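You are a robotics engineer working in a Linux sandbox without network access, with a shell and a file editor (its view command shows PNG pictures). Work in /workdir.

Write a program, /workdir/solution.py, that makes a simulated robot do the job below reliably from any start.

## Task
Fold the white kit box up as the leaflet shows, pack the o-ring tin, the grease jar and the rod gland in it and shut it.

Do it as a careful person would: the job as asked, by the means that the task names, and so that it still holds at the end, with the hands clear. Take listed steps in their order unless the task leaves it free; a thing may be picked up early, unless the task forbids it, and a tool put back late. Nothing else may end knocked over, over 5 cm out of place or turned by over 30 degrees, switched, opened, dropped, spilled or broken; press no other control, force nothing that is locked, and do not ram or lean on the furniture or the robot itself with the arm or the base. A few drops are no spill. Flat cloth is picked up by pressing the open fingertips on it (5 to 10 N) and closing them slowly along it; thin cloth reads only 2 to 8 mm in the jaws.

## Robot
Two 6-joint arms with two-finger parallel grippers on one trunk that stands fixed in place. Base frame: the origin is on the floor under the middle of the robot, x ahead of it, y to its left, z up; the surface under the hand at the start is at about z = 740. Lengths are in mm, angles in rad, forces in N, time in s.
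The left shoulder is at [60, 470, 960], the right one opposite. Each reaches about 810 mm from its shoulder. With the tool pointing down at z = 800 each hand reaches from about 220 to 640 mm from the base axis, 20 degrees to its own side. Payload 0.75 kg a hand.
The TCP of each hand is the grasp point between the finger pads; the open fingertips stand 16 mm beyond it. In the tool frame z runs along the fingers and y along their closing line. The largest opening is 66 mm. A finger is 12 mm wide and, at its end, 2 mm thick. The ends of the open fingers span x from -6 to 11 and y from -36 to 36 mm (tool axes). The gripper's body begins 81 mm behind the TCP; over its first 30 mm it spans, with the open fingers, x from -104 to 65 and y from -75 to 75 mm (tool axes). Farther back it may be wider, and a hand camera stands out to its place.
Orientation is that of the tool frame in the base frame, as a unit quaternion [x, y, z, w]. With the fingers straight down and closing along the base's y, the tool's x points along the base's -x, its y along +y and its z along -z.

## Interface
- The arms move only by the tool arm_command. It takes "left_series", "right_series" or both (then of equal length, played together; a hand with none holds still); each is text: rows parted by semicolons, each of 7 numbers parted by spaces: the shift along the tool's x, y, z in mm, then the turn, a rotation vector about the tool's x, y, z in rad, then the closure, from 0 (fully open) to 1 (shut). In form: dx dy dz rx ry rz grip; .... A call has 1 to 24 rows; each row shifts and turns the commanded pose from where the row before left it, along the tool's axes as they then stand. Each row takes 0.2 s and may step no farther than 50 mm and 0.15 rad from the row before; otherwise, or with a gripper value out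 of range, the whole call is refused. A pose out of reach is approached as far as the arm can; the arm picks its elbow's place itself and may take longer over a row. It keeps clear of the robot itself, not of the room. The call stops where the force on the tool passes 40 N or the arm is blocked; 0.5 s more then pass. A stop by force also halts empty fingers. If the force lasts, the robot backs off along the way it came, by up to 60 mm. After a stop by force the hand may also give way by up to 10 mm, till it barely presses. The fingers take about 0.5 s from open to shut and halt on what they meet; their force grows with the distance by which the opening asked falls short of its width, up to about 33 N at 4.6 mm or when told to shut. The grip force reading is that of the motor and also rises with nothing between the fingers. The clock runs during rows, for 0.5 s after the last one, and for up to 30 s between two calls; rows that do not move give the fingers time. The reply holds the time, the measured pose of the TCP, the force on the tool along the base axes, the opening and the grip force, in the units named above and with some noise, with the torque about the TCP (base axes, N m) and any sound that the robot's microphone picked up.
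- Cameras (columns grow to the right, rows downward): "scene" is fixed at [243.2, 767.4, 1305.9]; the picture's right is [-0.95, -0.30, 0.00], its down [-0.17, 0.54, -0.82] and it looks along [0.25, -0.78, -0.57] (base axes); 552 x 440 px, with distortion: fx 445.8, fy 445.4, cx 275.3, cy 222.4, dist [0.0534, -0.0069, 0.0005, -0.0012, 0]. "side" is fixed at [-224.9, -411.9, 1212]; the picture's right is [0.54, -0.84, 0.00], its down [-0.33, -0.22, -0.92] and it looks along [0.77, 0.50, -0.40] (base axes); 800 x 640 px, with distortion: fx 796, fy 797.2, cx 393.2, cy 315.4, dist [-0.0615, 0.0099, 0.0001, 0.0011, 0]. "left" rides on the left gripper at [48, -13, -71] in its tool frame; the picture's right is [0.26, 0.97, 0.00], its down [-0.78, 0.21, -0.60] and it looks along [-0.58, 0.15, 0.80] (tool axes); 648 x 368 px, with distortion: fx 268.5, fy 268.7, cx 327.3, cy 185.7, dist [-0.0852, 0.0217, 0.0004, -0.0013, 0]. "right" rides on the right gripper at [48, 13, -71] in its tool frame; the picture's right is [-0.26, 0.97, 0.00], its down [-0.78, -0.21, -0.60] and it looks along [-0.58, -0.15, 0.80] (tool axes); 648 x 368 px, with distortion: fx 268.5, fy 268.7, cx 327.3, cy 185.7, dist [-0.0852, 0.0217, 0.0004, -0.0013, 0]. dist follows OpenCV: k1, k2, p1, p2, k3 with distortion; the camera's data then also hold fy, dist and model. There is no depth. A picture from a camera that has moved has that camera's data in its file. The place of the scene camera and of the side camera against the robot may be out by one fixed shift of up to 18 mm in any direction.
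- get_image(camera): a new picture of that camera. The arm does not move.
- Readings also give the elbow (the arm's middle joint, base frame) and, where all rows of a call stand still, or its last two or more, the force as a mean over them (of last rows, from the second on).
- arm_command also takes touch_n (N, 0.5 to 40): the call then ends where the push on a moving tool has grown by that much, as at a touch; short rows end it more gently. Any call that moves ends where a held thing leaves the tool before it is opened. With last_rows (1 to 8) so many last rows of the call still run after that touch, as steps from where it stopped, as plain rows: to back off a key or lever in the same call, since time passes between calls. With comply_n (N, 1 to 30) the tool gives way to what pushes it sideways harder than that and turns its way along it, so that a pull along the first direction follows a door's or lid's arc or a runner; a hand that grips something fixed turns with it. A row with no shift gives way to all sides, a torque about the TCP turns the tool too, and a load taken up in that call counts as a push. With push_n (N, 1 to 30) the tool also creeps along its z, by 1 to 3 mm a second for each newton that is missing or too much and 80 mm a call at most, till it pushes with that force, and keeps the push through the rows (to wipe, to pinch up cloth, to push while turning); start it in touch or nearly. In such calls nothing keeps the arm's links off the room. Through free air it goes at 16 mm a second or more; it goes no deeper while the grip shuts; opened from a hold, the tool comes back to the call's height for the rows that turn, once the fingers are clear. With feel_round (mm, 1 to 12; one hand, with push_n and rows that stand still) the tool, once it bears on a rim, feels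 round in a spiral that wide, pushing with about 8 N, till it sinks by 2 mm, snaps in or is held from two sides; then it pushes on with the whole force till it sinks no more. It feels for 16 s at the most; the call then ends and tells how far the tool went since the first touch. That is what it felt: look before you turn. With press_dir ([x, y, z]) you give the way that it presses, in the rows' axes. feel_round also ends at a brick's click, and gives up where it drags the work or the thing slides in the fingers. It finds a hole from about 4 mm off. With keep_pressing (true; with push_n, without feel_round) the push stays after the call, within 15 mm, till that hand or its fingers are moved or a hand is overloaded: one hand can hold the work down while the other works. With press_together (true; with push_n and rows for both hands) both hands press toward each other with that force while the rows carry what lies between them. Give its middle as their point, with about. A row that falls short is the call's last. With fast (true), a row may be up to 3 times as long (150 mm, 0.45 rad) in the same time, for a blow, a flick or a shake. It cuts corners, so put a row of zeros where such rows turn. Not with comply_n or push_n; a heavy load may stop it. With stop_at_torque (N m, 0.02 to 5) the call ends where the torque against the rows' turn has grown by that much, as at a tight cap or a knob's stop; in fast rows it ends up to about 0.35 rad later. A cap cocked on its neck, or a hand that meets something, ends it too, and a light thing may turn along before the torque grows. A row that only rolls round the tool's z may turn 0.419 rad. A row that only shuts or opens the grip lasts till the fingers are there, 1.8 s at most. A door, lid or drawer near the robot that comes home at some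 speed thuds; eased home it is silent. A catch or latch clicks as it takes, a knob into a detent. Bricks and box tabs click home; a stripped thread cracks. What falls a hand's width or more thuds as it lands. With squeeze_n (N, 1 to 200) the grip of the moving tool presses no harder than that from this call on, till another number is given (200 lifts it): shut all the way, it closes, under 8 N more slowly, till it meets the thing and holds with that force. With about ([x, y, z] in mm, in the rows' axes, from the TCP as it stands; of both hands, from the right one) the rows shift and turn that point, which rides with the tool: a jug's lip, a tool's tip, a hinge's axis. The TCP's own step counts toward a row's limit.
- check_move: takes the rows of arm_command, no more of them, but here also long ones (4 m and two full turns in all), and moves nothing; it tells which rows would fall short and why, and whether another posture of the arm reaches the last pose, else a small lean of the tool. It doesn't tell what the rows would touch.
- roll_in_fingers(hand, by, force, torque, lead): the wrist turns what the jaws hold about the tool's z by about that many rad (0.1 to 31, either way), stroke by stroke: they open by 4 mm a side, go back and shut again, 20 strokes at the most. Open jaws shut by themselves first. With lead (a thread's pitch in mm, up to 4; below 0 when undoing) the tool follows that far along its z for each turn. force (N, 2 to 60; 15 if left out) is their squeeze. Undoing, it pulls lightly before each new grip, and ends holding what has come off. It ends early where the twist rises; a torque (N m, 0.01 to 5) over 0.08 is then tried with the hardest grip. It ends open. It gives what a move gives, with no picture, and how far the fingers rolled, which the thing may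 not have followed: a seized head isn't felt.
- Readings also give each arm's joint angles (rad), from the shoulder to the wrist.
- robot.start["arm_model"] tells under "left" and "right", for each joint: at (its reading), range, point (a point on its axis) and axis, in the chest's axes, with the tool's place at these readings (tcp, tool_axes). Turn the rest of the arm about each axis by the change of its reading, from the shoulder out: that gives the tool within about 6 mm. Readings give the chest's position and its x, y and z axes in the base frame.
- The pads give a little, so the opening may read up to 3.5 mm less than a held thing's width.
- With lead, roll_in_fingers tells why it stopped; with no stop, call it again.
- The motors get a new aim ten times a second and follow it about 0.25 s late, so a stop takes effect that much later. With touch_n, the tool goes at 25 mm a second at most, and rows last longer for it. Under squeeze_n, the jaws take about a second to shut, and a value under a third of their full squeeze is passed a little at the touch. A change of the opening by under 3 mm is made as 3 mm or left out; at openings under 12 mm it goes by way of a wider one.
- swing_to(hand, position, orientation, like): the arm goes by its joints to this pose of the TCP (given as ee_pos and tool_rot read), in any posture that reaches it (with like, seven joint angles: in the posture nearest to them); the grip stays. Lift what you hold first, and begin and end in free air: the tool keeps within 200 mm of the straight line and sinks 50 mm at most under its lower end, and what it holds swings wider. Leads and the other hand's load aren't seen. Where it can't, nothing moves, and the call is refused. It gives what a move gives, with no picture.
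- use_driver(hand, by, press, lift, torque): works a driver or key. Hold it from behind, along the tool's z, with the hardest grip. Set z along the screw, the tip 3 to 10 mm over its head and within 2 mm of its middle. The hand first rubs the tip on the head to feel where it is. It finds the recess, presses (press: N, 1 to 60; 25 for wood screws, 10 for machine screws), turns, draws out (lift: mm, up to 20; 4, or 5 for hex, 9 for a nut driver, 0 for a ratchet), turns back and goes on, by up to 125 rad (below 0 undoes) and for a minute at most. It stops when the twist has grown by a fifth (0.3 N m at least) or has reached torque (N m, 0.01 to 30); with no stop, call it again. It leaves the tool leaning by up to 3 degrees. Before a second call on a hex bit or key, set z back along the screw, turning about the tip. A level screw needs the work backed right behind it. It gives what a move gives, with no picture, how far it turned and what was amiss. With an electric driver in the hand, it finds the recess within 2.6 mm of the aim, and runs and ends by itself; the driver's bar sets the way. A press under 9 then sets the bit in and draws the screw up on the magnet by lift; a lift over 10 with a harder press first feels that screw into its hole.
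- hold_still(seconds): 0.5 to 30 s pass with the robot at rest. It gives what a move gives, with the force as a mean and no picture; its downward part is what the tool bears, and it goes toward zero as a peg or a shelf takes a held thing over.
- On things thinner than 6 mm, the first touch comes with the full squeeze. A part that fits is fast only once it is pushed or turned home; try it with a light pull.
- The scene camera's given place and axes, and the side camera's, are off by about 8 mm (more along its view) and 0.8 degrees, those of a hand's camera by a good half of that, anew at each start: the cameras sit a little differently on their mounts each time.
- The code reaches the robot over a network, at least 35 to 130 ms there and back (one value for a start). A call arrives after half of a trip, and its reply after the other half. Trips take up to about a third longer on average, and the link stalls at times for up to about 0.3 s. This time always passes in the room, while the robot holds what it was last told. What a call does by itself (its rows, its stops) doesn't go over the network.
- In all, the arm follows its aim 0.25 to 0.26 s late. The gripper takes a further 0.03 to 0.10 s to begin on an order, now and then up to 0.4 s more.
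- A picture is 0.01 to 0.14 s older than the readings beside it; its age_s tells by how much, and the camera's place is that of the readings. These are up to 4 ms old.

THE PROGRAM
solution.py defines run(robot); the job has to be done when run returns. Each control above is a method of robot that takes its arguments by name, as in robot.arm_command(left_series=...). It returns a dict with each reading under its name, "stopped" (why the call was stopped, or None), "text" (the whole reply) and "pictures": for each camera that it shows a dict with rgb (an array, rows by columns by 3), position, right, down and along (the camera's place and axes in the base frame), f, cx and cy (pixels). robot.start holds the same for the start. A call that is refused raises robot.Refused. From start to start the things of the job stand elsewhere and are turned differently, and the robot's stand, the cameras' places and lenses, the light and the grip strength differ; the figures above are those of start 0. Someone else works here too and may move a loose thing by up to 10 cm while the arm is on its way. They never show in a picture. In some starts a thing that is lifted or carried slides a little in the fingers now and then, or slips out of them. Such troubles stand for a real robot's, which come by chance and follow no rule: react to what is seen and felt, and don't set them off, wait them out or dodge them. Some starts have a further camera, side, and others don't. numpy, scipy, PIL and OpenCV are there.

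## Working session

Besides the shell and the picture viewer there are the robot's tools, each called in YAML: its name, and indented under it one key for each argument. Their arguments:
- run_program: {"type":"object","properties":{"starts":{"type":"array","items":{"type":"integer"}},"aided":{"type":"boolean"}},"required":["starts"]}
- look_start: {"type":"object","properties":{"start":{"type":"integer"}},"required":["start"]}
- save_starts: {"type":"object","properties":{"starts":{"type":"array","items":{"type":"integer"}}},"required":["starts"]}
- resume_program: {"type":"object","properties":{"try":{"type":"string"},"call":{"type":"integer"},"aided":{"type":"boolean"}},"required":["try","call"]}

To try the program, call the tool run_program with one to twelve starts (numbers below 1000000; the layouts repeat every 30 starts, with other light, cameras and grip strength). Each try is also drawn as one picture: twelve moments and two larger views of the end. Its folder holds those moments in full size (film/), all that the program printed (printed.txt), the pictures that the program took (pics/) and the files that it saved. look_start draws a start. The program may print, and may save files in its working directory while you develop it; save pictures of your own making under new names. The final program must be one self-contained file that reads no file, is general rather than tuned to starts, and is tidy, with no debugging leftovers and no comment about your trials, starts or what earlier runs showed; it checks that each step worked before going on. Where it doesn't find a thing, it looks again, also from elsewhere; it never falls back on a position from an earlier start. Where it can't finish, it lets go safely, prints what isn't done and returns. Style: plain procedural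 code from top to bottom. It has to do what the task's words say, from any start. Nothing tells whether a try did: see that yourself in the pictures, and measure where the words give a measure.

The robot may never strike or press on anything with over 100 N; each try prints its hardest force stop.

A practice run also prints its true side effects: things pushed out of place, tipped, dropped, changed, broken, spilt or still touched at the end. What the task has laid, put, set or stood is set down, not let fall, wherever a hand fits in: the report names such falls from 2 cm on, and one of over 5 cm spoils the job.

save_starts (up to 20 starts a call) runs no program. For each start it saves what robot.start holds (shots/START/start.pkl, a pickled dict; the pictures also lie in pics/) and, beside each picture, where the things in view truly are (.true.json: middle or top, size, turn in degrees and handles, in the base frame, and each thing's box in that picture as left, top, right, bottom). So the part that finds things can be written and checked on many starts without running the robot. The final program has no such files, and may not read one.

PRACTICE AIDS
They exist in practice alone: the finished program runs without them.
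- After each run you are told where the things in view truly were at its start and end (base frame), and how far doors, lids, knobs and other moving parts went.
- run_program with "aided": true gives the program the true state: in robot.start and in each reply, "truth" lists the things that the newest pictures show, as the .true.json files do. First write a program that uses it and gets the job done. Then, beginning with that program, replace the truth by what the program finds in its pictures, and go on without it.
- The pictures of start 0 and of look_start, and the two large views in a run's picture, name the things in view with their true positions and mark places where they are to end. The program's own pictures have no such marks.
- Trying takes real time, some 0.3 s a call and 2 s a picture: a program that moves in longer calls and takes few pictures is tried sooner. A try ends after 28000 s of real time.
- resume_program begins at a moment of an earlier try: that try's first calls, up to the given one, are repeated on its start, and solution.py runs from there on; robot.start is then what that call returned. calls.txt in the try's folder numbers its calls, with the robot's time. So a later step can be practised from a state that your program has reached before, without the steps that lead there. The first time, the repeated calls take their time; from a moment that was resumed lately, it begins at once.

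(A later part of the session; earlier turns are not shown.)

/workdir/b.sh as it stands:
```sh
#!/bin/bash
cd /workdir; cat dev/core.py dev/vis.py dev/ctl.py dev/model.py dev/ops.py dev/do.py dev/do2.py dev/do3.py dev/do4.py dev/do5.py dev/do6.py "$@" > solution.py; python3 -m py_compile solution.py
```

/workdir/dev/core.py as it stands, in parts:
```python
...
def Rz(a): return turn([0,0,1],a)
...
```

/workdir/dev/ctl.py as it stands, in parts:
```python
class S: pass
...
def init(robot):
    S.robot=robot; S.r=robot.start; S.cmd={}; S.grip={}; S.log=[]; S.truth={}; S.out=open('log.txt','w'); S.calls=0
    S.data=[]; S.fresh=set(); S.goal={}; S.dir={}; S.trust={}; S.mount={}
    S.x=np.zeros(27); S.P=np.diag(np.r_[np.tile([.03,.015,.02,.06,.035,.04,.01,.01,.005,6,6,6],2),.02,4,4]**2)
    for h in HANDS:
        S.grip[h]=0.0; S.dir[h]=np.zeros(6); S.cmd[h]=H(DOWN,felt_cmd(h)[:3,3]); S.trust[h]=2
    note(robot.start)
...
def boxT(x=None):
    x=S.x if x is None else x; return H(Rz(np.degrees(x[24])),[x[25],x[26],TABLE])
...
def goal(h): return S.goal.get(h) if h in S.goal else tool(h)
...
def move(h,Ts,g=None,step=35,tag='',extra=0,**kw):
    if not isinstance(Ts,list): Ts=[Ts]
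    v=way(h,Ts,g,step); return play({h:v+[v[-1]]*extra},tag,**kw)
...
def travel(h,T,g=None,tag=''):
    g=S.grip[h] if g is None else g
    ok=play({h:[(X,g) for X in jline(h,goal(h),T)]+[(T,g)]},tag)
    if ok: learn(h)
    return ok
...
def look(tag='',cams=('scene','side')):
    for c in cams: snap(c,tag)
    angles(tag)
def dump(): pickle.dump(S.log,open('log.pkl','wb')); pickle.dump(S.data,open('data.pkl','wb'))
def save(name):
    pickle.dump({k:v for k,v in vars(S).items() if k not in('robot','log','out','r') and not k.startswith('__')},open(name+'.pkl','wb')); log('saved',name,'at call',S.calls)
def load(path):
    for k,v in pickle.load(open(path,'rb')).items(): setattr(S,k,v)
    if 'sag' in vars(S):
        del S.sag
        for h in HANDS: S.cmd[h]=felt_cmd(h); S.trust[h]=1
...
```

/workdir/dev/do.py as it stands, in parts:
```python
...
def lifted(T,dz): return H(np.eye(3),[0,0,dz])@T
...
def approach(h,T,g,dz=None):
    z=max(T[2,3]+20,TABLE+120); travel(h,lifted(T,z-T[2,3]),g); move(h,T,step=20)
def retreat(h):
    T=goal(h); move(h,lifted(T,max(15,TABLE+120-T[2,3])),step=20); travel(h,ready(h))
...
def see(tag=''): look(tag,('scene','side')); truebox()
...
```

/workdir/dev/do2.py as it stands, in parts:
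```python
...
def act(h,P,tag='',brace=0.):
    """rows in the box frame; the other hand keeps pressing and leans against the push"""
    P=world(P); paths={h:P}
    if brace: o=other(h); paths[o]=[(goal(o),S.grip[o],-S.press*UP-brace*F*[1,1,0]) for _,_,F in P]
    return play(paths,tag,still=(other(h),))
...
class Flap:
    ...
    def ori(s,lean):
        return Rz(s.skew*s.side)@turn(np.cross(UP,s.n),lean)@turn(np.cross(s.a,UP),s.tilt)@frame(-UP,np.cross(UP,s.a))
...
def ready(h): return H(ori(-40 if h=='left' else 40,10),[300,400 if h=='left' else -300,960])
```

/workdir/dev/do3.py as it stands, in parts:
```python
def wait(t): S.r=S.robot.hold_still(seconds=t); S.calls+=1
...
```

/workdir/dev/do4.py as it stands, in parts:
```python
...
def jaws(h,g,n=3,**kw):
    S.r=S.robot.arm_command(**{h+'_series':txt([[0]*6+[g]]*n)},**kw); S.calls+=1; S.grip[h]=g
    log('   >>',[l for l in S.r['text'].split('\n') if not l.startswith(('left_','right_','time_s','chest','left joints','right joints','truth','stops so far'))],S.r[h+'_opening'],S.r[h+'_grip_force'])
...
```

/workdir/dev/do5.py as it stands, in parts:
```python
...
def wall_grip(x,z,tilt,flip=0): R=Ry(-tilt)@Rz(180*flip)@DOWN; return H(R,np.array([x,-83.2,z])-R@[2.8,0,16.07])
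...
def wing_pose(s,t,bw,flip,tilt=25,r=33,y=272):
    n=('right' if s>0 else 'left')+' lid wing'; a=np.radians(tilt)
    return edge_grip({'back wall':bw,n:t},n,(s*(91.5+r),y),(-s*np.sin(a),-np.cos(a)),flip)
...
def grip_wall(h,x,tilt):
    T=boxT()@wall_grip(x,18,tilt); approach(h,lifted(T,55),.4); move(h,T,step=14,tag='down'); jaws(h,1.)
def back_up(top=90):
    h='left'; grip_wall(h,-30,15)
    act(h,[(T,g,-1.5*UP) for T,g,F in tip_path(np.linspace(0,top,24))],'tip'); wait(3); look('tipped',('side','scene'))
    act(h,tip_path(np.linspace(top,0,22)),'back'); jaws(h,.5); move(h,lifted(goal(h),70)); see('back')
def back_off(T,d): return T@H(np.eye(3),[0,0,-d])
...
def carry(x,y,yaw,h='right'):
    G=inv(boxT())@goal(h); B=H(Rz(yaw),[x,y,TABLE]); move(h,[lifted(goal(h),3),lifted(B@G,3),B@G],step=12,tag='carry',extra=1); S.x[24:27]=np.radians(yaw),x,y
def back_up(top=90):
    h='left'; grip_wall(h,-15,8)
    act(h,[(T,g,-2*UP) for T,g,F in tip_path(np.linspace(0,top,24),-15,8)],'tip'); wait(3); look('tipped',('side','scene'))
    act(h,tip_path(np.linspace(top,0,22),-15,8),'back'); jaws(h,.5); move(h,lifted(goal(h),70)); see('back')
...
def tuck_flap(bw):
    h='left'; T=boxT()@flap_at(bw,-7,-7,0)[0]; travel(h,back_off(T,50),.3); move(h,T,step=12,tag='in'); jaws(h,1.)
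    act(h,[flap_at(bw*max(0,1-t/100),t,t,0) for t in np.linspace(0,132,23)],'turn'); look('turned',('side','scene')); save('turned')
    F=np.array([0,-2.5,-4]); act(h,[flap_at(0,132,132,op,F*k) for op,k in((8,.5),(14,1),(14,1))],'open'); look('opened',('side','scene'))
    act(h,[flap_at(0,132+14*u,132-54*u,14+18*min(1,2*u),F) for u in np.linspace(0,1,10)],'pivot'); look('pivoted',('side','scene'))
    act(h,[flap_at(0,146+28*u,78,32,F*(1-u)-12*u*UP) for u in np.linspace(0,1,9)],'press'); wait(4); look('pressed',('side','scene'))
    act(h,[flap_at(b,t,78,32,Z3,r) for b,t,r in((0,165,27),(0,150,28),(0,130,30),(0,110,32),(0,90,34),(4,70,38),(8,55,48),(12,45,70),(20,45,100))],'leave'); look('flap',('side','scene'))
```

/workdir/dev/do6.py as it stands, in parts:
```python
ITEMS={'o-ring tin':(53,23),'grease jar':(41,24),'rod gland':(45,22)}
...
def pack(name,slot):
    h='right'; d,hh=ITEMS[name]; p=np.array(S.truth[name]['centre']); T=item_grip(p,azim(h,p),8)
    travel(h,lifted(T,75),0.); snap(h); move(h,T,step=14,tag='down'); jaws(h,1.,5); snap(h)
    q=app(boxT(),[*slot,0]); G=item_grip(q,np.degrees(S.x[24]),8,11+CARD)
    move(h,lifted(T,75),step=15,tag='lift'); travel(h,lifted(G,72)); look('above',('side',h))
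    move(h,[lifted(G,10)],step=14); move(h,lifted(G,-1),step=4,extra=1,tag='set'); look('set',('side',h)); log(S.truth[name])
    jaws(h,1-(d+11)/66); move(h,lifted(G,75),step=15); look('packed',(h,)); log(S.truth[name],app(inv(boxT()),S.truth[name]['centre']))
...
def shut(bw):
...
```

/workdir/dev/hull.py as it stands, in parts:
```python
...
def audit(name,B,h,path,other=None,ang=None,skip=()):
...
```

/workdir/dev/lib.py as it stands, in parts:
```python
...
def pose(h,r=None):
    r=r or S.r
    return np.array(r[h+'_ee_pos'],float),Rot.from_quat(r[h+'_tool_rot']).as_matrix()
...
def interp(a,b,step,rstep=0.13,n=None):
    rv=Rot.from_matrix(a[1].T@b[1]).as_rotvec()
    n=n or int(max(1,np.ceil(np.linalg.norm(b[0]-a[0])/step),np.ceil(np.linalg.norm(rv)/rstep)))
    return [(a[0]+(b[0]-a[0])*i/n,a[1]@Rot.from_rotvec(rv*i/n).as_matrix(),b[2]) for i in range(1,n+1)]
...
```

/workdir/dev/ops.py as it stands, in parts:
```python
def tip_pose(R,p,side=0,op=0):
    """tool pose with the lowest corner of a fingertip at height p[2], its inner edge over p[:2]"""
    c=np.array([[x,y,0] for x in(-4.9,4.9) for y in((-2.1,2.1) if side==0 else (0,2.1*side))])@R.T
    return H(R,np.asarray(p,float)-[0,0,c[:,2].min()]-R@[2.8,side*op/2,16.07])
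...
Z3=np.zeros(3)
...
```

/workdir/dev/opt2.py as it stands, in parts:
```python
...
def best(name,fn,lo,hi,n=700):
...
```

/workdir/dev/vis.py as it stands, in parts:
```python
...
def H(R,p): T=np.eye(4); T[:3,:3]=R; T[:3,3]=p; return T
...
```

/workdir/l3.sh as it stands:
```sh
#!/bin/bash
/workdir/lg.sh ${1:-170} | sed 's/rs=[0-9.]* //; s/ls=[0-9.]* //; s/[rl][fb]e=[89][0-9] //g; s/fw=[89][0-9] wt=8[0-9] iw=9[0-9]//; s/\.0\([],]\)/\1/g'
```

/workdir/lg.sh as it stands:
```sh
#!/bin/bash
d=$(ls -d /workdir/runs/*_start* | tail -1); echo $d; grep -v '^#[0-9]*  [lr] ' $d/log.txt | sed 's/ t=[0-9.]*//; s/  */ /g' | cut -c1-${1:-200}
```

View /workdir/v/m.png

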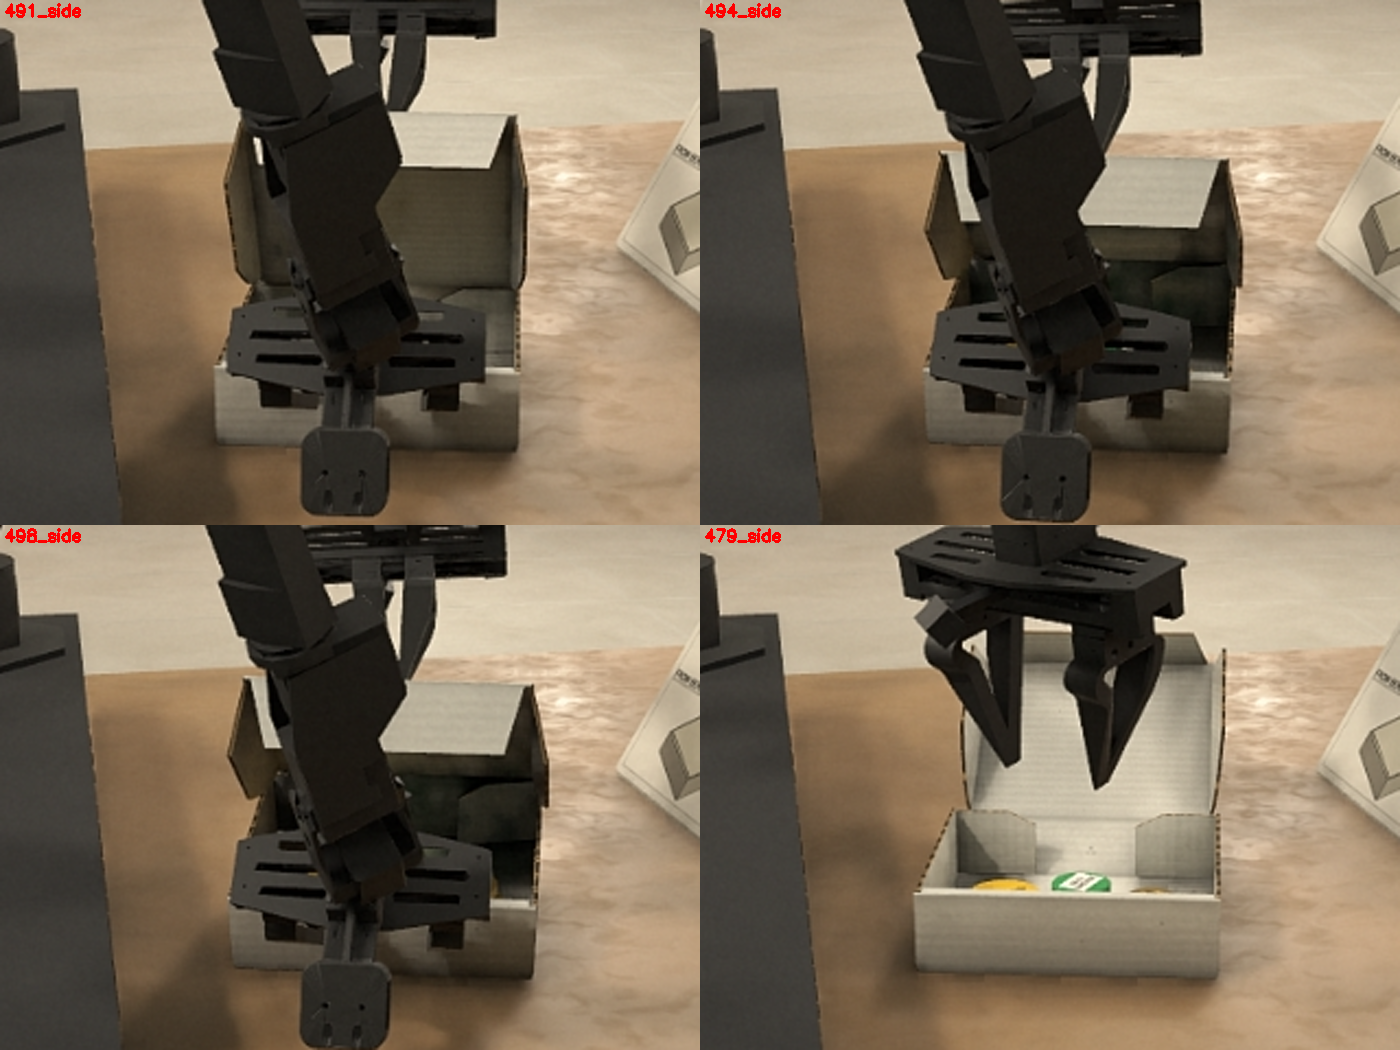

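```bash
cd /workdir; cat >> dev/do6.py <<'EOF'
def overfold(s,end,hold,r=32):
    h='left'; R=ori(0,0)
    def at(t,F=0,r=r): a=np.radians(t); return tip_pose(R,[s*(91.5+r*np.cos(a)+5*np.sin(a)),236,CARD+1.35+r*np.sin(a)]),1.,F*np.array([-s*np.sin(a),0,np.cos(a)])
    T=boxT()@at(45,0,42)[0]; approach(h,T,1.)
    act(h,[at(t,4*max(0,t-80)/80) for t in np.linspace(60,end,16)],'overfold'); wait(1); look('held',('side','scene')); wait(hold); look('held',('side','scene'))
    act(h,[at(t) for t in np.linspace(end,60,8)],'back'); move(h,lifted(goal(h),50)); look('wing',('side','scene'))
EOF
cat > dev/e25.py <<'EOF'
def run(robot):
    init(robot)
    try:
        load('/workdir/runs/040_start26/pinched.pkl'); look('start')
        overfold(1,158,2); overfold(-1,158,25); save('wings')
        jaws('right',.5); retreat('right'); back_up(92); save('back2'); travel('left',H(ori(-90,30),[400,380,1000]))
        shut(S.truth['back wall']['now']-2)
    finally: dump()
EOF
./b.sh dev/e25.py
```

```text
(no output)
```

resume_program:
  try: "040_start26"
  call: 340
  aided: true

```text
start 26: the program ran to its end; ended at 784 s after 64 calls; force stops 1, the hardest at 40 N; side effects: kit box front is still touched; kit box lid is still touched; picture: runs/043_start26/film.png
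truly, at the start (base frame, mm): white kit box middle [388.0, 42.0, 741.0], turned -6.0 degrees; o-ring tin middle [306.0, -241.0, 751.0], turned -98.0 degrees; white kit box inside top [388.0, 44.0, 743.0], turned -6.0 degrees; grease jar middle [536.0, -163.0, 752.0], turned 99.0 degrees; rod gland middle [406.0, -210.0, 751.0], turned -26.0 degrees; white kit box left side middle [265.0, 54.0, 741.0], turned to 0.0 degrees (shut 90.0, open 0.0); white kit box back wall middle [399.0, 155.0, 741.0], turned to -0.0 degrees (shut 90.0, open 0.0); white kit box front wall middle [377.0, -70.0, 741.0], turned to -0.0 degrees (shut 90.0, open 0.0); white kit box left back ear middle [276.0, 166.0, 741.0], turned to 0.0 degrees (shut 90.0, open 0.0); white kit box left front ear middle [255.0, -58.0, 741.0], turned to -0.0 degrees (shut 90.0, open 0.0); white kit box wall top middle [374.0, -100.0, 741.0], turned to -0.0 degrees (shut 90.0, open 0.0); white kit box right side middle [511.0, 30.0, 741.0], turned to 0.0 degrees (shut 90.0, open 0.0); white kit box inner wall middle [371.0, -129.0, 741.0], turned to -0.0 degrees (shut 90.0, open 0.0); white kit box right back ear middle [521.0, 142.0, 741.0], turned to 0.0 degrees (shut 90.0, open 0.0); white kit box right front ear middle [499.0, -82.0, 741.0], turned to -0.0 degrees (shut 90.0, open 0.0); white kit box lid middle [410.0, 263.0, 741.0], turned to 0.0 degrees (shut 90.0, open 0.0)
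truly, at the end (base frame, mm): white kit box middle [363.0, 58.0, 785.0], turned -13.0 degrees; o-ring tin middle [306.0, -241.0, 751.0], turned -98.0 degrees; grease jar middle [536.0, -163.0, 752.0], turned 99.0 degrees; rod gland middle [406.0, -210.0, 751.0], turned -26.0 degrees; white kit box lid middle [357.0, 28.0, 901.0], turned to 39.1 degrees (shut 90.0, open 0.0); white kit box wall top middle [341.0, -39.0, 789.0], turned to 84.5 degrees (shut 90.0, open 0.0); white kit box front wall middle [344.0, -28.0, 764.0], turned to 89.5 degrees (shut 90.0, open 0.0); white kit box inner wall middle [345.0, -23.0, 768.0], turned to 94.7 degrees (shut 90.0, open 0.0); white kit box lid flap middle [339.0, -50.0, 906.0], turned to 101.1 degrees (shut 90.0, open 0.0); white kit box right lid wing middle [449.0, -2.0, 883.0], turned to 76.4 degrees (shut 90.0, open 0.0); white kit box left lid wing middle [260.0, 40.0, 883.0], turned to 78.1 degrees (shut 90.0, open 0.0); white kit box back wall middle [376.0, 117.0, 852.0], turned to 91.2 degrees (shut 90.0, open 0.0); white kit box right back ear middle [442.0, 90.0, 845.0], turned to 111.2 degrees (shut 90.0, open 0.0); white kit box left back ear middle [306.0, 121.0, 845.0], turned to 111.3 degrees (shut 90.0, open 0.0); white kit box left side middle [266.0, 66.0, 808.0], turned to 88.8 degrees (shut 90.0, open 0.0); white kit box right side middle [455.0, 23.0, 808.0], turned to 88.8 degrees (shut 90.0, open 0.0)
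truly, parts that move: white kit box left side turns from 90 (shut) to 0 (open) degrees: 0 at the start, 0 to 89.7 on the way, 88.8 at the end; white kit box back wall turns from 90 (shut) to 0 (open) degrees: -0 at the start, -0.1 to 91.3 on the way, 91.2 at the end; white kit box front wall turns from 90 (shut) to 0 (open) degrees: -0 at the start, -0 to 90.5 on the way, 89.5 at the end; white kit box left back ear turns from 90 (shut) to 0 (open) degrees: 0 at the start, 0 to 112.5 on the way, 111.3 at the end; white kit box left front ear turns from 90 (shut) to 0 (open) degrees: -0 at the start, -0 to -0 on the way, -0 at the end; white kit box wall top turns from 90 (shut) to 0 (open) degrees: -0 at the start, -0 to 85.1 on the way, 84.5 at the end; white kit box right side turns from 90 (shut) to 0 (open) degrees: 0 at the start, 0 to 90 on the way, 88.8 at the end; white kit box inner wall turns from 90 (shut) to 0 (open) degrees: -0 at the start, -0 to 96 on the way, 94.7 at the end
```

```bash
cd /workdir; ./l3.sh 210
```

```text
/workdir/runs/043_start26
 [start] #342 [354, 52, 741] -13.0 0  rlw=80 lf=101
#345 overfold l box [ 62.5 238.3 28. ] err [-4. 2.3 -4.1] F [11.7, -3.4, 0] op 0.0 d 454
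 [held] #348 [341, 56, 741] -7.0 0  l=-2 rlw=102 lf=101
 [held] #351 [341, 56, 741] -7.0 0  l=-2 rlw=102 lf=101
#352 back l box [115.2 236.2 48.1] err [0.5 0.2 0.3] F [-17.9, 6.6, 1.7] op 0.0 d 502
 [wing] #355 [344, 56, 741] -8.0 0  bw=5 l=-2 rlw=80 lf=101
#358 overfold l box [-60.3 236.4 31. ] err [ 0.6 0.4 -1.1] F [-9.5, 3.5, 4.6] op 0.0 d 332
 [held] #361 [344, 56, 741] -9.0 0  rlw=80 llw=81 lf=101
 [held] #364 [346, 55, 741] -10.0 0  rlw=80 llw=81 lf=101
#365 back l box [-107.8 236.5 48.4] err [1.2 0.5 0.5] F [11.1, -4.7, -5.8] op 0.0 d 288
 [wing] #368 [346, 55, 741] -10.0 0  llw=81 lf=101
saved wings at call 368
 >> [] 32.5 0.0
#374 down l box [-14.9 -82.2 33.3] err [-0.4 1. -1. ] F [2, -4.6, 4.5] op 40.0 d 537
 >> [] 8.3 27.3
#376 tip l box [-14.9 125.4 169.9] err [-0.4 -0.1 0. ] F [-6.6, 1.8, 9.1] op 8.6 d 338
 [tipped] #379 [372, 149, 828] -13.0 90  bw=90 rlw=80 llw=81 lf=101
#380 back l box [-12.4 -82.1 33.1] err [ 2. 1.1 -1.2] F [-8.3, 19.2, 3.1] op 8.3 d 537
 >> [] 33.3 0.1
 [back] #384 [351, 58, 741] -12.0 0  bw=34 rlw=80 llw=81
saved back2 at call 384
#388 stop r box [ -1.3 -103.7 44.5] err [-1.3 -1.2 -0.6] F [-6.5, -11.3, 5.9] op 65.5 d 376
 [stop] #390 [352, 59, 741] -12.0 0  bw=34 llw=81 lf=101
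#393 raise l box [ 2.3 102.9 201.4] err [2.3 2.6 1.3] F [-7, 4.4, -3.9] op 0.0 d 400
 [raised] #395 [353, 61, 743] -12.0 1  bw=86 l=6 rlw=80 llw=81 lf=101
#396 over l box [ 3.1 39.5 189.5] err [3.1 2. 1.5] F [-9.5, 9.6, 2.2] op 0.0 d 426
 [over] #398 [355, 69, 767] -12.0 17  bw=90 l=17 rlw=80 llw=81 lf=101
saved over at call 398
#399 over l box [ 10.2 -11.5 175.9] err [10.2 2.5 28.9] F [-11.7, 21.6, 22] op 0.0 d 451
 [55] #401 [361, 61, 780] -12.0 27 rbe=103 lbe=103  bw=91 l=40 rlw=78 llw=79 lf=101
 >> ['stopped in row 4 (left hand): the force on the tool passed its limit at 40 N (the readings are from after the stop); the commanded pose is now the measured one']
#402 stopped l box [ 13.5 -23.3 180.1] err [13.5 10. 68.4] F [7, -5.7, 2.5] op 0.5 d 462
#402 down l box [ 13.5 -23.3 180.1] err [0. 0. 0.] F [7, -5.7, 2.5] op 0.5 d 460
 [abort] #404 [363, 58, 785] -13.0 30 rbe=112 lbe=112  bw=91 l=39 rlw=76 llw=78 lf=101
```

```bash
cd /workdir; grep -E '\[|stopped|turn' runs/038_start26/log.txt | grep -v '^#[0-9]*  [lr] ' | sed 's/rs=[0-9.]* //; s/ls=[0-9.]* //; s/[rl][fb]e=[89][0-9] //g; s/fw=[89][0-9] wt=8[0-9] iw=9[0-9]//; s/  */ /g' | cut -c1-150 | head -30
cat > dev/o3.py <<'EOF'
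exec(open('dev/opt2.py').read().split("if __name__")[0])
hold=('right',[wall_grip(0,18,12)]); lo=[350,-40,-35]; hi=[430,100,35]
for tilt in(20,30):
  for s in(1,-1):
    for fl in(1,-1): best('tilt %d wing %d %d'%(tilt,s,fl),lambda u:[hold,('left',[wing_pose(s,t,33+(u[0]-33)*min(1,t/60),fl,tilt,40,276) for t in np.linspace(0,165,12)])],lo+[25],hi+[65],300)
EOF
time python3 dev/o3.py
```

```text
#289 down r t=572.8 box [ -1.4 -84.6 33.1] err [-0.8 -1.4 -1.2] F [2.3, 4.7, 4.9] op 39.5 d 509
 >> [] 8.3 27.2
#293 in l t=584.8 box [124.9 246. 96.1] err [-0.8 0.3 -0.8] F [5.3, -0.2, 3.3] op 46.3 d 522
 >> [] 2.1 27.1
 [gripped] #295 [353.0, 53.0, 741.0] -13.0 0 
#297 turn l t=592.8 box [ 66.4 243.6 110.7] err [ 5.1 6.2 -0. ] F [4.7, -1.4, 3.5] op 4.7 d 430
 [held] #300 [351.0, 54.0, 744.0] -13.0 2 bw=34 l=-14 rlw=137 lf=-19
#301 back l t=600.5 box [ 93.9 231.4 124.8] err [ 0. 3.3 -1.4] F [-16.1, 3.7, 2.8] op 1.8 d 475
 >> [] 26.0 0.1
 [bent] #305 [352.0, 54.0, 741.0] -13.0 0 bw=34 l=-3 rlw=80 lf=-7
#309 in l t=616.9 box [-126.6 243.4 100.9] err [-0.9 0.3 -0.2] F [4.2, 2.5, 4.9] op 46.0 d 247
 >> [] 1.8 26.8
 [gripped] #311 [352.0, 54.0, 741.0] -13.0 0 bw=34 l=-2 lf=-7
#313 turn l t=624.9 box [-66.3 235.5 112.9] err [-5. 1. -1.7] F [-13.5, 3.0, 3.0] op 4.2 d 333
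 [held] #316 [354.0, 52.0, 742.0] -13.0 0 bw=37 l=-11 rlw=80 llw=139 lf=-21
#317 back l t=632.8 box [-94. 225.2 130.2] err [-0.2 0.4 0.4] F [12.7, -1.0, -8.1] op 1.8 d 287
 >> [] 26.0 0.0
 [bent] #321 [354.0, 52.0, 741.0] -13.0 0 bw=35 l=-3 llw=81 lf=-9
#323 in l t=641.6 box [ 0.9 291.3 139.5] err [-1.9 0.3 -0.3] F [2.3, 1.9, 4.6] op 46.0 d 365
 >> [] 2.1 27.5
 [gripped] #325 [354.0, 52.0, 741.0] -13.0 0 rlw=80 llw=81
#326 turn l t=648.4 box [ 2.1 233. 134.7] err [-0.7 -1.4 -0.1] F [-7.3, 9.2, 2.0] op 2.1 d 446
 [held] #329 [354.0, 53.0, 741.0] -13.0 0 bw=33 l=2 rlw=80 llw=81 lf=121
#330 back l t=656.1 box [ 2.5 256.1 153.8] err [-0.2 -1.2 0.5] F [12.3, -8.8, -1.7] op 1.8 d 388
 >> [] 26.0 0.0
 [bent] #334 [354.0, 53.0, 741.0] -13.0 0 rlw=80 llw=81 lf=68
tilt 20 wing 1 1 [354.  69.   0.  33.] {'lnear': 26, 'lq6': 26, 'rd': 27, 'lq5lo': 31, 'lq5hi': 38}
tilt 20 wing 1 -1 [399. -16.  31.  65.] {'lq5lo': 33, 'rq5lo': 35, 'rd': 37, 'lnear': 37, 'ld': 38}
tilt 20 wing -1 1 [365. -40.  24.  47.] {'lplate': 0, 'lnear': 0, 'lq5lo': 21, 'rq5lo': 28, 'rd': 62}
tilt 20 wing -1 -1 [375.  14. -25.  40.] {'lq5hi': 34, 'lnear': 35, 'lq6': 37, 'lq5lo': 40, 'ld': 40}
tilt 30 wing 1 1 [368.  69.  12.  65.] {'lq5lo': 18, 'lq6': 18, 'rd': 22, 'ld': 26, 'lq5hi': 37}
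tilt 30 wing 1 -1 [389.  -7.  35.  62.] {'rq5lo': 35, 'rd': 36, 'lnear': 36, 'lq5lo': 40, 'ld': 41}
tilt 30 wing -1 1 [427. -40.  21.  29.] {'lplate': 0, 'lnear': 1, 'lq5lo': 1, 'rq5lo': 34, 'ljump': 39}
tilt 30 wing -1 -1 [353.  62. -30.  50.] {'lq5hi': 24, 'lnear': 24, 'rd': 24, 'lq5lo': 31, 'ld': 31}
real	0m16.346s
user	0m15.996s
sys	0m0.472s
```

```bash
cd /workdir; cat >> dev/do6.py <<'EOF'
def bend(h,pose,ends,rest):
    T=boxT()@pose(0); travel(h,back_off(T,60),.3); move(h,T,step=12,tag='in'); jaws(h,1.); a=0
    for end in ends:
        act(h,[(pose(t),1.,Z3) for t in np.linspace(a,end,int((end-a)/6)+2)],'turn'); a=end; look('turned',('side','scene'))
    wait(4); look('held',('side','scene'))
    act(h,[(pose(t),1.,Z3) for t in np.linspace(end,rest,10)],'back'); jaws(h,.6); move(h,back_off(goal(h),70),step=20); look('bent',('side','scene'))
EOF
cat > dev/aud5.py <<'EOF'
for f in('core','vis','ctl','model','hull','ops','do','do2','do3','do4','do5','do6'): exec(open(f'dev/{f}.py').read())
B=H(Rz(-13),[354,53,740]); hold=(wall_grip(0,18,12),.87)
for tilt in(18,24):
  for s in(1,-1):
    P=[wing_pose(s,t,33,s,tilt,39,276) for t in np.linspace(0,168,12)]
    audit('wing %d %d'%(s,tilt),B,'left',[(T,1.) for T in [back_off(P[0],60)]+P],hold)
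EOF
python3 dev/aud5.py
cat > dev/e26.py <<'EOF'
def run(robot):
    init(robot)
    try:
        load('/workdir/runs/038_start26/held.pkl'); bw=33
        bend('left',lambda t:wing_pose(1,t,bw,1,22,39,276),(140,155,168),92); save('wing1')
        travel('left',H(ori(-90,40),[400,350,980]))
        bend('left',lambda t:wing_pose(-1,t,bw,-1,22,39,276),(140,155,168),92); save('wing2')
    finally: dump()
EOF
./b.sh dev/e26.py
```

```text
wing 1 18          l d 599 q2  68 q5  53..113 q4   75 q6  -42.. 167 | plate 212 leaf  21 table  78 hand 228 box 999
wing -1 18         l d 388 q2  28 q5  48.. 79 q4   83 q6  -84.. 124 | plate  39 leaf 184 table  78 hand 221 box 999
wing 1 24          l d 623 q2  76 q5  45..122 q4   82 q6  -48.. 174 | plate 203 leaf   4 table  75 hand 230 box 999
wing -1 24         l d 406 q2  30 q5  41.. 84 q4   92 q6  -92.. 127 | plate  32 leaf 177 table  75 hand 222 box 999
```

```bash
cd /workdir; cat >> dev/do6.py <<'EOF'
def wing_at(s,t,bw): return wing_pose(s,t,bw,s,np.interp(t,[105,140],[4,26]),38,274)
EOF
cat > dev/aud5.py <<'EOF'
for f in('core','vis','ctl','model','hull','ops','do','do2','do3','do4','do5','do6'): exec(open(f'dev/{f}.py').read())
B=H(Rz(-13),[354,53,740]); hold=(wall_grip(0,18,12),.87)
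for s in(1,-1):
    P=[wing_at(s,t,33) for t in np.linspace(0,168,12)]
    audit('wing %d'%(s),B,'left',[(T,1.) for T in [back_off(P[0],60)]+P],hold)
EOF
python3 dev/aud5.py
cat > dev/e26.py <<'EOF'
def run(robot):
    init(robot)
    try:
        load('/workdir/runs/038_start26/held.pkl'); bw=33
        bend('left',lambda t:wing_at(1,t,bw),(140,155,168),92); save('wing1')
        travel('left',H(ori(-90,40),[400,350,980]))
        bend('left',lambda t:wing_at(-1,t,bw),(140,155,168),92); save('wing2')
    finally: dump()
EOF
./b.sh dev/e26.py
```

```text
wing 1             l d 539 q2  50 q5  43.. 90 q4   86 q6  -51.. 152 | plate 200 leaf  46 table  83 hand 226 box 999
wing -1            l d 411 q2  31 q5  62.. 85 q4   66 q6  -69.. 128 | plate  57 leaf 176 table  83 hand 218 box 999
```

resume_program:
  try: "038_start26"
  call: 290
  aided: true

```text
start 26: the program ran to its end; ended at 645 s after 45 calls; force stops 0; side effects: kit box front is still touched; kit box inner is still touched; picture: runs/044_start26/film.png
truly, at the start (base frame, mm): white kit box middle [388.0, 42.0, 741.0], turned -6.0 degrees; o-ring tin middle [306.0, -241.0, 751.0], turned -98.0 degrees; white kit box inside top [388.0, 44.0, 743.0], turned -6.0 degrees; grease jar middle [536.0, -163.0, 752.0], turned 99.0 degrees; rod gland middle [406.0, -210.0, 751.0], turned -26.0 degrees; white kit box left side middle [265.0, 54.0, 741.0], turned to 0.0 degrees (shut 90.0, open 0.0); white kit box back wall middle [399.0, 155.0, 741.0], turned to -0.0 degrees (shut 90.0, open 0.0); white kit box front wall middle [377.0, -70.0, 741.0], turned to -0.0 degrees (shut 90.0, open 0.0); white kit box left back ear middle [276.0, 166.0, 741.0], turned to 0.0 degrees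 (shut 90.0, open 0.0); white kit box left front ear middle [255.0, -58.0, 741.0], turned to -0.0 degrees (shut 90.0, open 0.0); white kit box wall top middle [374.0, -100.0, 741.0], turned to -0.0 degrees (shut 90.0, open 0.0); white kit box right side middle [511.0, 30.0, 741.0], turned to 0.0 degrees (shut 90.0, open 0.0); white kit box inner wall middle [371.0, -129.0, 741.0], turned to -0.0 degrees (shut 90.0, open 0.0); white kit box right back ear middle [521.0, 142.0, 741.0], turned to 0.0 degrees (shut 90.0, open 0.0); white kit box right front ear middle [499.0, -82.0, 741.0], turned to -0.0 degrees (shut 90.0, open 0.0); white kit box lid middle [410.0, 263.0, 741.0], turned to 0.0 degrees (shut 90.0, open 0.0)
truly, at the end (base frame, mm): white kit box middle [353.0, 52.0, 741.0], turned -13.0 degrees; o-ring tin middle [306.0, -241.0, 751.0], turned -98.0 degrees; white kit box inside top [353.0, 54.0, 743.0], turned -13.0 degrees; grease jar middle [536.0, -163.0, 752.0], turned 99.0 degrees; rod gland middle [406.0, -210.0, 751.0], turned -26.0 degrees; white kit box inner wall middle [335.0, -26.0, 769.0], turned to 96.3 degrees (shut 90.0, open 0.0); white kit box front wall middle [333.0, -32.0, 768.0], turned to 89.8 degrees (shut 90.0, open 0.0); white kit box wall top middle [334.0, -29.0, 795.0], turned to 84.2 degrees (shut 90.0, open 0.0); white kit box lid flap middle [417.0, 332.0, 871.0], turned to -1.6 degrees (shut 90.0, open 0.0); white kit box left lid wing middle [306.0, 259.0, 835.0], turned to 91.2 degrees (shut 90.0, open 0.0); white kit box left side middle [259.0, 74.0, 768.0], turned to 89.7 degrees (shut 90.0, open 0.0); white kit box right side middle [447.0, 31.0, 768.0], turned to 90.0 degrees (shut 90.0, open 0.0); white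 kit box lid middle [397.0, 246.0, 816.0], turned to -3.1 degrees (shut 90.0, open 0.0); white kit box left back ear middle [306.0, 149.0, 768.0], turned to 89.3 degrees (shut 90.0, open 0.0); white kit box right back ear middle [437.0, 119.0, 768.0], turned to 89.3 degrees (shut 90.0, open 0.0); white kit box back wall middle [377.0, 158.0, 757.0], turned to 35.5 degrees (shut 90.0, open 0.0)
truly, parts that move: white kit box left side turns from 90 (shut) to 0 (open) degrees: 0 at the start, 0 to 89.8 on the way, 89.7 at the end; white kit box back wall turns from 90 (shut) to 0 (open) degrees: -0 at the start, -0 to 36.3 on the way, 35.5 at the end; white kit box front wall turns from 90 (shut) to 0 (open) degrees: -0 at the start, -0 to 90.3 on the way, 89.8 at the end; white kit box left back ear turns from 90 (shut) to 0 (open) degrees: 0 at the start, 0 to 89.4 on the way, 89.3 at the end; white kit box left front ear turns from 90 (shut) to 0 (open) degrees: -0 at the start, -0 to -0 on the way, -0 at the end; white kit box wall top turns from 90 (shut) to 0 (open) degrees: -0 at the start, -0 to 84.2 on the way, 84.2 at the end; white kit box right side turns from 90 (shut) to 0 (open) degrees: 0 at the start, 0 to 90.1 on the way, 90 at the end; white kit box inner wall turns from 90 (shut) to 0 (open) degrees: -0 at the start, -0 to 96.9 on the way, 96.3 at the end
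```

```bash
cd /workdir; ./l3.sh 210
```

```text
/workdir/runs/044_start26
#293 in l box [126.1 244.5 101.6] err [-0.6 0.6 -1.9] F [5.4, 0.7, 4] op 46.3 d 522
 >> [] 2.1 27.0
#296 turn l box [ 63.9 231.9 122.1] err [-0.4 -0.5 -1.1] F [13.9, -1.2, -5.2] op 2.1 d 377
 [turned] #298 [352, 54, 741] -13.0 0  bw=32 rlw=137 lf=-9
#299 turn l box [ 59.7 238.1 115.2] err [ 0.4 1.5 -1.5] F [3.6, -1.5, 4] op 2.6 d 358
 [turned] #301 [352, 54, 742] -13.0 0  bw=34 l=-4 rlw=149 lf=-35
#302 turn l box [ 57.4 244.7 108. ] err [ 0.6 4. -2.2] F [1.8, -0.4, 4] op 4.9 d 350
 [turned] #304 [352, 54, 743] -13.0 1  bw=34 l=-10 rlw=152 lf=-33
 [held] #307 [352, 54, 743] -13.0 1  bw=34 l=-10 rlw=152 lf=-32
#308 back l box [ 91.2 227.8 131.5] err [ 1. 3.1 -1.6] F [-15.3, 3, 1.5] op 1.8 d 470
 >> [] 26.0 0.1
 [bent] #312 [354, 52, 741] -13.0 0  bw=35 l=-3 rlw=90 lf=-16
saved wing1 at call 312
#316 in l box [-127.1 243.7 104.6] err [-0.4 -0.2 1.1] F [4, 2.3, 6.3] op 46.0 d 246
 >> [] 1.8 26.9
#319 turn l box [-61.4 230.9 124.9] err [ 2.9 -1.5 1.7] F [-11.2, 1.4, 1.5] op 2.1 d 383
 [turned] #321 [354, 53, 741] -13.0 0  bw=31 l=3 rlw=90 llw=139 lf=-15
#322 turn l box [-58.2 236.2 117.9] err [ 1.2 -0.4 1.2] F [-13.9, 0.4, 2] op 2.1 d 398
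 [turned] #324 [354, 53, 742] -13.0 0  bw=33 rlw=90 llw=151 lf=-36
#325 turn l box [-57.2 242.2 109.1] err [-0.4 1.4 -1.2] F [-14.2, 2.9, 1.9] op 4.7 d 407
 [turned] #327 [353, 53, 742] -13.0 0  bw=34 l=-7 rlw=90 llw=154 lf=-34
 [held] #330 [354, 53, 742] -13.0 0  bw=34 l=-8 rlw=90 llw=154 lf=-33
#331 back l box [-90.3 226.5 133.3] err [0. 1.7 0.3] F [10.6, 2.8, -4] op 1.8 d 292
 >> [] 26.0 0.0
 [bent] #335 [353, 52, 741] -13.0 0  bw=36 l=-3 llw=91 lf=-2
saved wing2 at call 335
```

```bash
cd /workdir; cat > dev/e27.py <<'EOF'
def run(robot):
    init(robot)
    try:
        load('/workdir/runs/044_start26/wing2.pkl'); tuck_flap(34); save('flap')
        jaws('right',.5); retreat('right'); back_up(92); travel('left',H(ori(-90,30),[400,380,1000]))
        grip_wall('right',0,12); carry(365,-10,-15); jaws('right',.4); move('right',lifted(goal('right'),70)); see('carried')
        for n,s in zip(ITEMS,((-50,-8),(3,14),(52,-8))): pack(n,s)
        travel('right',ready('right')); see('packed'); save('packed')
        shut(S.truth['back wall']['now']-2)
    finally: dump()
EOF
./b.sh dev/e27.py
```

```text
(no output)
```

resume_program:
  try: "044_start26"
  call: 335
  aided: true

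```text
start 26: the program ran to its end; ended at 852 s after 138 calls; force stops 0; side effects: none; picture: runs/045_start26/film.png
truly, at the start (base frame, mm): white kit box middle [388.0, 42.0, 741.0], turned -6.0 degrees; o-ring tin middle [306.0, -241.0, 751.0], turned -98.0 degrees; white kit box inside top [388.0, 44.0, 743.0], turned -6.0 degrees; grease jar middle [536.0, -163.0, 752.0], turned 99.0 degrees; rod gland middle [406.0, -210.0, 751.0], turned -26.0 degrees; white kit box left side middle [265.0, 54.0, 741.0], turned to 0.0 degrees (shut 90.0, open 0.0); white kit box back wall middle [399.0, 155.0, 741.0], turned to -0.0 degrees (shut 90.0, open 0.0); white kit box front wall middle [377.0, -70.0, 741.0], turned to -0.0 degrees (shut 90.0, open 0.0); white kit box left back ear middle [276.0, 166.0, 741.0], turned to 0.0 degrees (shut 90.0, open 0.0); white kit box left front ear middle [255.0, -58.0, 741.0], turned to -0.0 degrees (shut 90.0, open 0.0); white kit box wall top middle [374.0, -100.0, 741.0], turned to -0.0 degrees (shut 90.0, open 0.0); white kit box right side middle [511.0, 30.0, 741.0], turned to 0.0 degrees (shut 90.0, open 0.0); white kit box inner wall middle [371.0, -129.0, 741.0], turned to -0.0 degrees (shut 90.0, open 0.0); white kit box right back ear middle [521.0, 142.0, 741.0], turned to 0.0 degrees (shut 90.0, open 0.0); white kit box right front ear middle [499.0, -82.0, 741.0], turned to -0.0 degrees (shut 90.0, open 0.0); white kit box lid middle [410.0, 263.0, 741.0], turned to 0.0 degrees (shut 90.0, open 0.0)
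truly, at the end (base frame, mm): white kit box middle [364.0, -5.0, 741.0], turned -15.0 degrees; o-ring tin middle [316.0, -4.0, 754.0], turned -155.0 degrees; white kit box inside top [365.0, -4.0, 743.0], turned -15.0 degrees; grease jar middle [371.0, 7.0, 755.0], turned 51.0 degrees; rod gland middle [410.0, -27.0, 754.0], turned -78.0 degrees; white kit box wall top middle [343.0, -86.0, 795.0], turned to 85.1 degrees (shut 90.0, open 0.0); white kit box front wall middle [342.0, -89.0, 768.0], turned to 89.5 degrees (shut 90.0, open 0.0); white kit box inner wall middle [344.0, -82.0, 769.0], turned to 94.1 degrees (shut 90.0, open 0.0); white kit box left front ear middle [278.0, -69.0, 768.0], turned to 89.6 degrees (shut 90.0, open 0.0); white kit box left lid wing middle [294.0, 89.0, 858.0], turned to 90.9 degrees (shut 90.0, open 0.0); white kit box lid middle [388.0, 86.0, 861.0], turned to 55.6 degrees (shut 90.0, open 0.0); white kit box lid flap middle [377.0, 43.0, 928.0], turned to 101.2 degrees (shut 90.0, open 0.0); white kit box left back ear middle [320.0, 93.0, 768.0], turned to 88.5 degrees (shut 90.0, open 0.0); white kit box right side middle [457.0, -30.0, 768.0], turned to 90.0 degrees (shut 90.0, open 0.0); white kit box left side middle [271.0, 19.0, 768.0], turned to 89.6 degrees (shut 90.0, open 0.0); white kit box back wall middle [390.0, 94.0, 763.0], turned to 52.1 degrees (shut 90.0, open 0.0)
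truly, parts that move: white kit box left side turns from 90 (shut) to 0 (open) degrees: 0 at the start, 0 to 89.8 on the way, 89.6 at the end; white kit box back wall turns from 90 (shut) to 0 (open) degrees: -0 at the start, -0 to 90.5 on the way, 52.1 at the end; white kit box front wall turns from 90 (shut) to 0 (open) degrees: -0 at the start, -0 to 90.4 on the way, 89.5 at the end; white kit box left back ear turns from 90 (shut) to 0 (open) degrees: 0 at the start, 0 to 90.8 on the way, 88.5 at the end; white kit box left front ear turns from 90 (shut) to 0 (open) degrees: -0 at the start, -0 to 90 on the way, 89.6 at the end; white kit box wall top turns from 90 (shut) to 0 (open) degrees: -0 at the start, -0 to 85.4 on the way, 85.1 at the end; white kit box right side turns from 90 (shut) to 0 (open) degrees: 0 at the start, 0 to 90.1 on the way, 90 at the end; white kit box inner wall turns from 90 (shut) to 0 (open) degrees: -0 at the start, -0 to 96.9 on the way, 94.1 at the end
```

```bash
cd /workdir; ./l3.sh 210 | grep -v "name'" | grep -vE 'down r|lift r|set r|above|\[set|>> \[\]'
```

```text
/workdir/runs/045_start26
#337 in l box [ 1.1 302.8 140.3] err [-1.7 0.1 -0.5] F [2.6, 2, 4.6] op 46.0 d 405
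#339 turn l box [ 3.8 271.2 33.3] err [ 1. -0.9 -0.1] F [-10.1, 8.5, 5.4] op 2.1 d 429
 [turned] #341 [353, 53, 741] -13.0 0  rlw=90 llw=91 lf=131
saved turned at call 341
#342 open l box [ 3.5 267.8 28.8] err [ 0.7 -0.2 -0.8] F [-5, 7.1, 7.1] op 14.3 d 431
 [opened] #344 [353, 53, 741] -13.0 0  rlw=90 llw=91 lf=130
#345 pivot l box [ 1.1 266.4 34.6] err [-1.7 -0.6 -2. ] F [10.7, -1.8, -4.5] op 30.4 d 380
 [pivoted] #347 [353, 53, 741] -13.0 0  rlw=90 llw=91 lf=145
#348 press l box [ -2.2 262.7 22.6] err [-5. 0.8 -2. ] F [1.9, 1.6, 24.1] op 32.5 d 380
 [pressed] #351 [353, 53, 741] -13.0 0  rlw=90 llw=91 lf=172
#352 leave l box [ 2.1 313.3 178.4] err [-0.7 -0.2 -0. ] F [0.2, 1.5, -7.9] op 33.0 d 415
 [flap] #354 [353, 53, 741] -13.0 0  lf=102
saved flap at call 354
#360 down l box [-13.9 -82.8 32. ] err [ 0.6 0.4 -2.3] F [0.1, 0.2, 4.2] op 40.0 d 537
#362 tip l box [-14.5 124. 169.8] err [-0.1 -1.5 -0. ] F [-9.9, 2.5, 10.7] op 8.6 d 338
 [tipped] #365 [373, 148, 828] -13.0 89  bw=90 llw=91
#366 back l box [-12.9 -82.6 32.2] err [ 1.5 0.6 -2.1] F [-8.9, 18.7, 1.5] op 8.3 d 537
 [back] #370 [353, 56, 741] -12.0 0  bw=34 llw=91
#376 carry r box [ 18.5 -145. 31.9] err [-2. 0.1 -2.4] F [7.8, 15.2, 0.2] op 8.3 d 459
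 [carried] #380 [363, -9, 741] -15.0 0  bw=34 llw=91 lf=101
 [packed] #396 [363, -9, 741] -15.0 0  bw=34 llw=91 lf=101
 [packed] #412 [363, -9, 741] -15.0 0  bw=34 rlw=90
 [packed] #428 [363, -9, 741] -15.0 0  bw=34 rlw=90 lf=101
 [packed] #431 [363, -9, 741] -15.0 0  bw=34 rlw=90 llw=91 lf=101
saved packed at call 431
#434 stop r box [ 1. -103.9 44.9] err [ 1. -1.4 -0.3] F [-7.5, -9.4, 7.6] op 65.8 d 329
 [stop] #436 [363, -8, 741] -15.0 0  bw=34 llw=91 lf=101
#439 raise l box [ 1.2 101.3 199.8] err [ 1.2 1. -0.3] F [-11.4, 9.8, -0.3] op 0.0 d 455
 [raised] #441 [364, -6, 741] -15.0 0  bw=87 l=6 rlw=90 llw=91 lf=101
#442 over l box [ 3.1 41.1 188.3] err [3.1 3.6 0.4] F [-9.1, 13.3, 0] op 0.0 d 484
 [over] #444 [364, -6, 741] -15.0 0  bw=90 l=27 rlw=90 llw=91 lf=101
saved over at call 444
#445 over l box [ 3.7 -11.6 147.1] err [3.7 2.4 0.1] F [-12.8, 15.2, -0.1] op 0.0 d 512
 [55] #447 [364, -6, 741] -15.0 0  bw=90 l=55 rlw=90 llw=91 lf=101
#448 down l box [ 3.9 -31.3 112. ] err [3.9 2. 0.3] F [-10.4, 17.1, 2.8] op 0.0 d 524
 [72] #451 [364, -6, 741] -15.0 0  bw=90 l=73 rlw=90 llw=91 lf=101
#452 down l box [ 3.1 -36.8 95.1] err [3.1 1.6 1.2] F [-12.5, 17.4, 1.8] op 0.0 d 528
 [80] #455 [364, -5, 741] -15.0 0  bw=90 l=81 rlw=90 llw=91 lf=101
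#456 down l box [ 0.5 -37.1 69.2] err [ 0.5 4.1 -1.9] F [-10.4, 18.5, 13.1] op 0.0 d 532
 [90] #460 [364, -5, 741] -15.0 0  bw=90 l=92 rlw=90 llw=91 lf=102
saved down at call 460
 [shut] #464 [364, -5, 741] -15.0 0  bw=52 rlw=90 lf=101
 [end] #470 [364, -5, 741] -15.0 0  bw=52 l=56 llw=91 lf=101
 [end] #473 [364, -5, 741] -15.0 0  bw=52 l=56 llw=91 lf=101
```

```bash
cd /workdir; ls runs/045_start26/pics | grep png | tail -16 | tr '\n' ' '; cat runs/045_start26/calls.txt | tail -22 | cut -c1-150
```

```text
506_scene.png 508_side.png 509_scene.png 510_right.png 512_side.png 513_scene.png 514_right.png 517_side.png 518_scene.png 519_right.png 522_scene.png 523_side.png 528_scene.png 529_side.png 531_scene.png 532_side.png 452 818.3 s arm_command
453 818.4 s get_image
454 818.6 s get_image
455 818.8 s get_image
456 820.8 s arm_command
457 824.5 s hold_still
458 824.6 s get_image
459 824.8 s get_image
460 824.9 s get_image
461 826.2 s arm_command
462 830.5 s arm_command
463 830.6 s get_image
464 830.8 s get_image
465 831.8 s arm_command
466 833.0 s arm_command
467 838.5 s arm_command
468 841.0 s arm_command
469 841.1 s get_image
470 841.3 s get_image
471 852.0 s hold_still
472 852.1 s get_image
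473 852.3 s get_image
```

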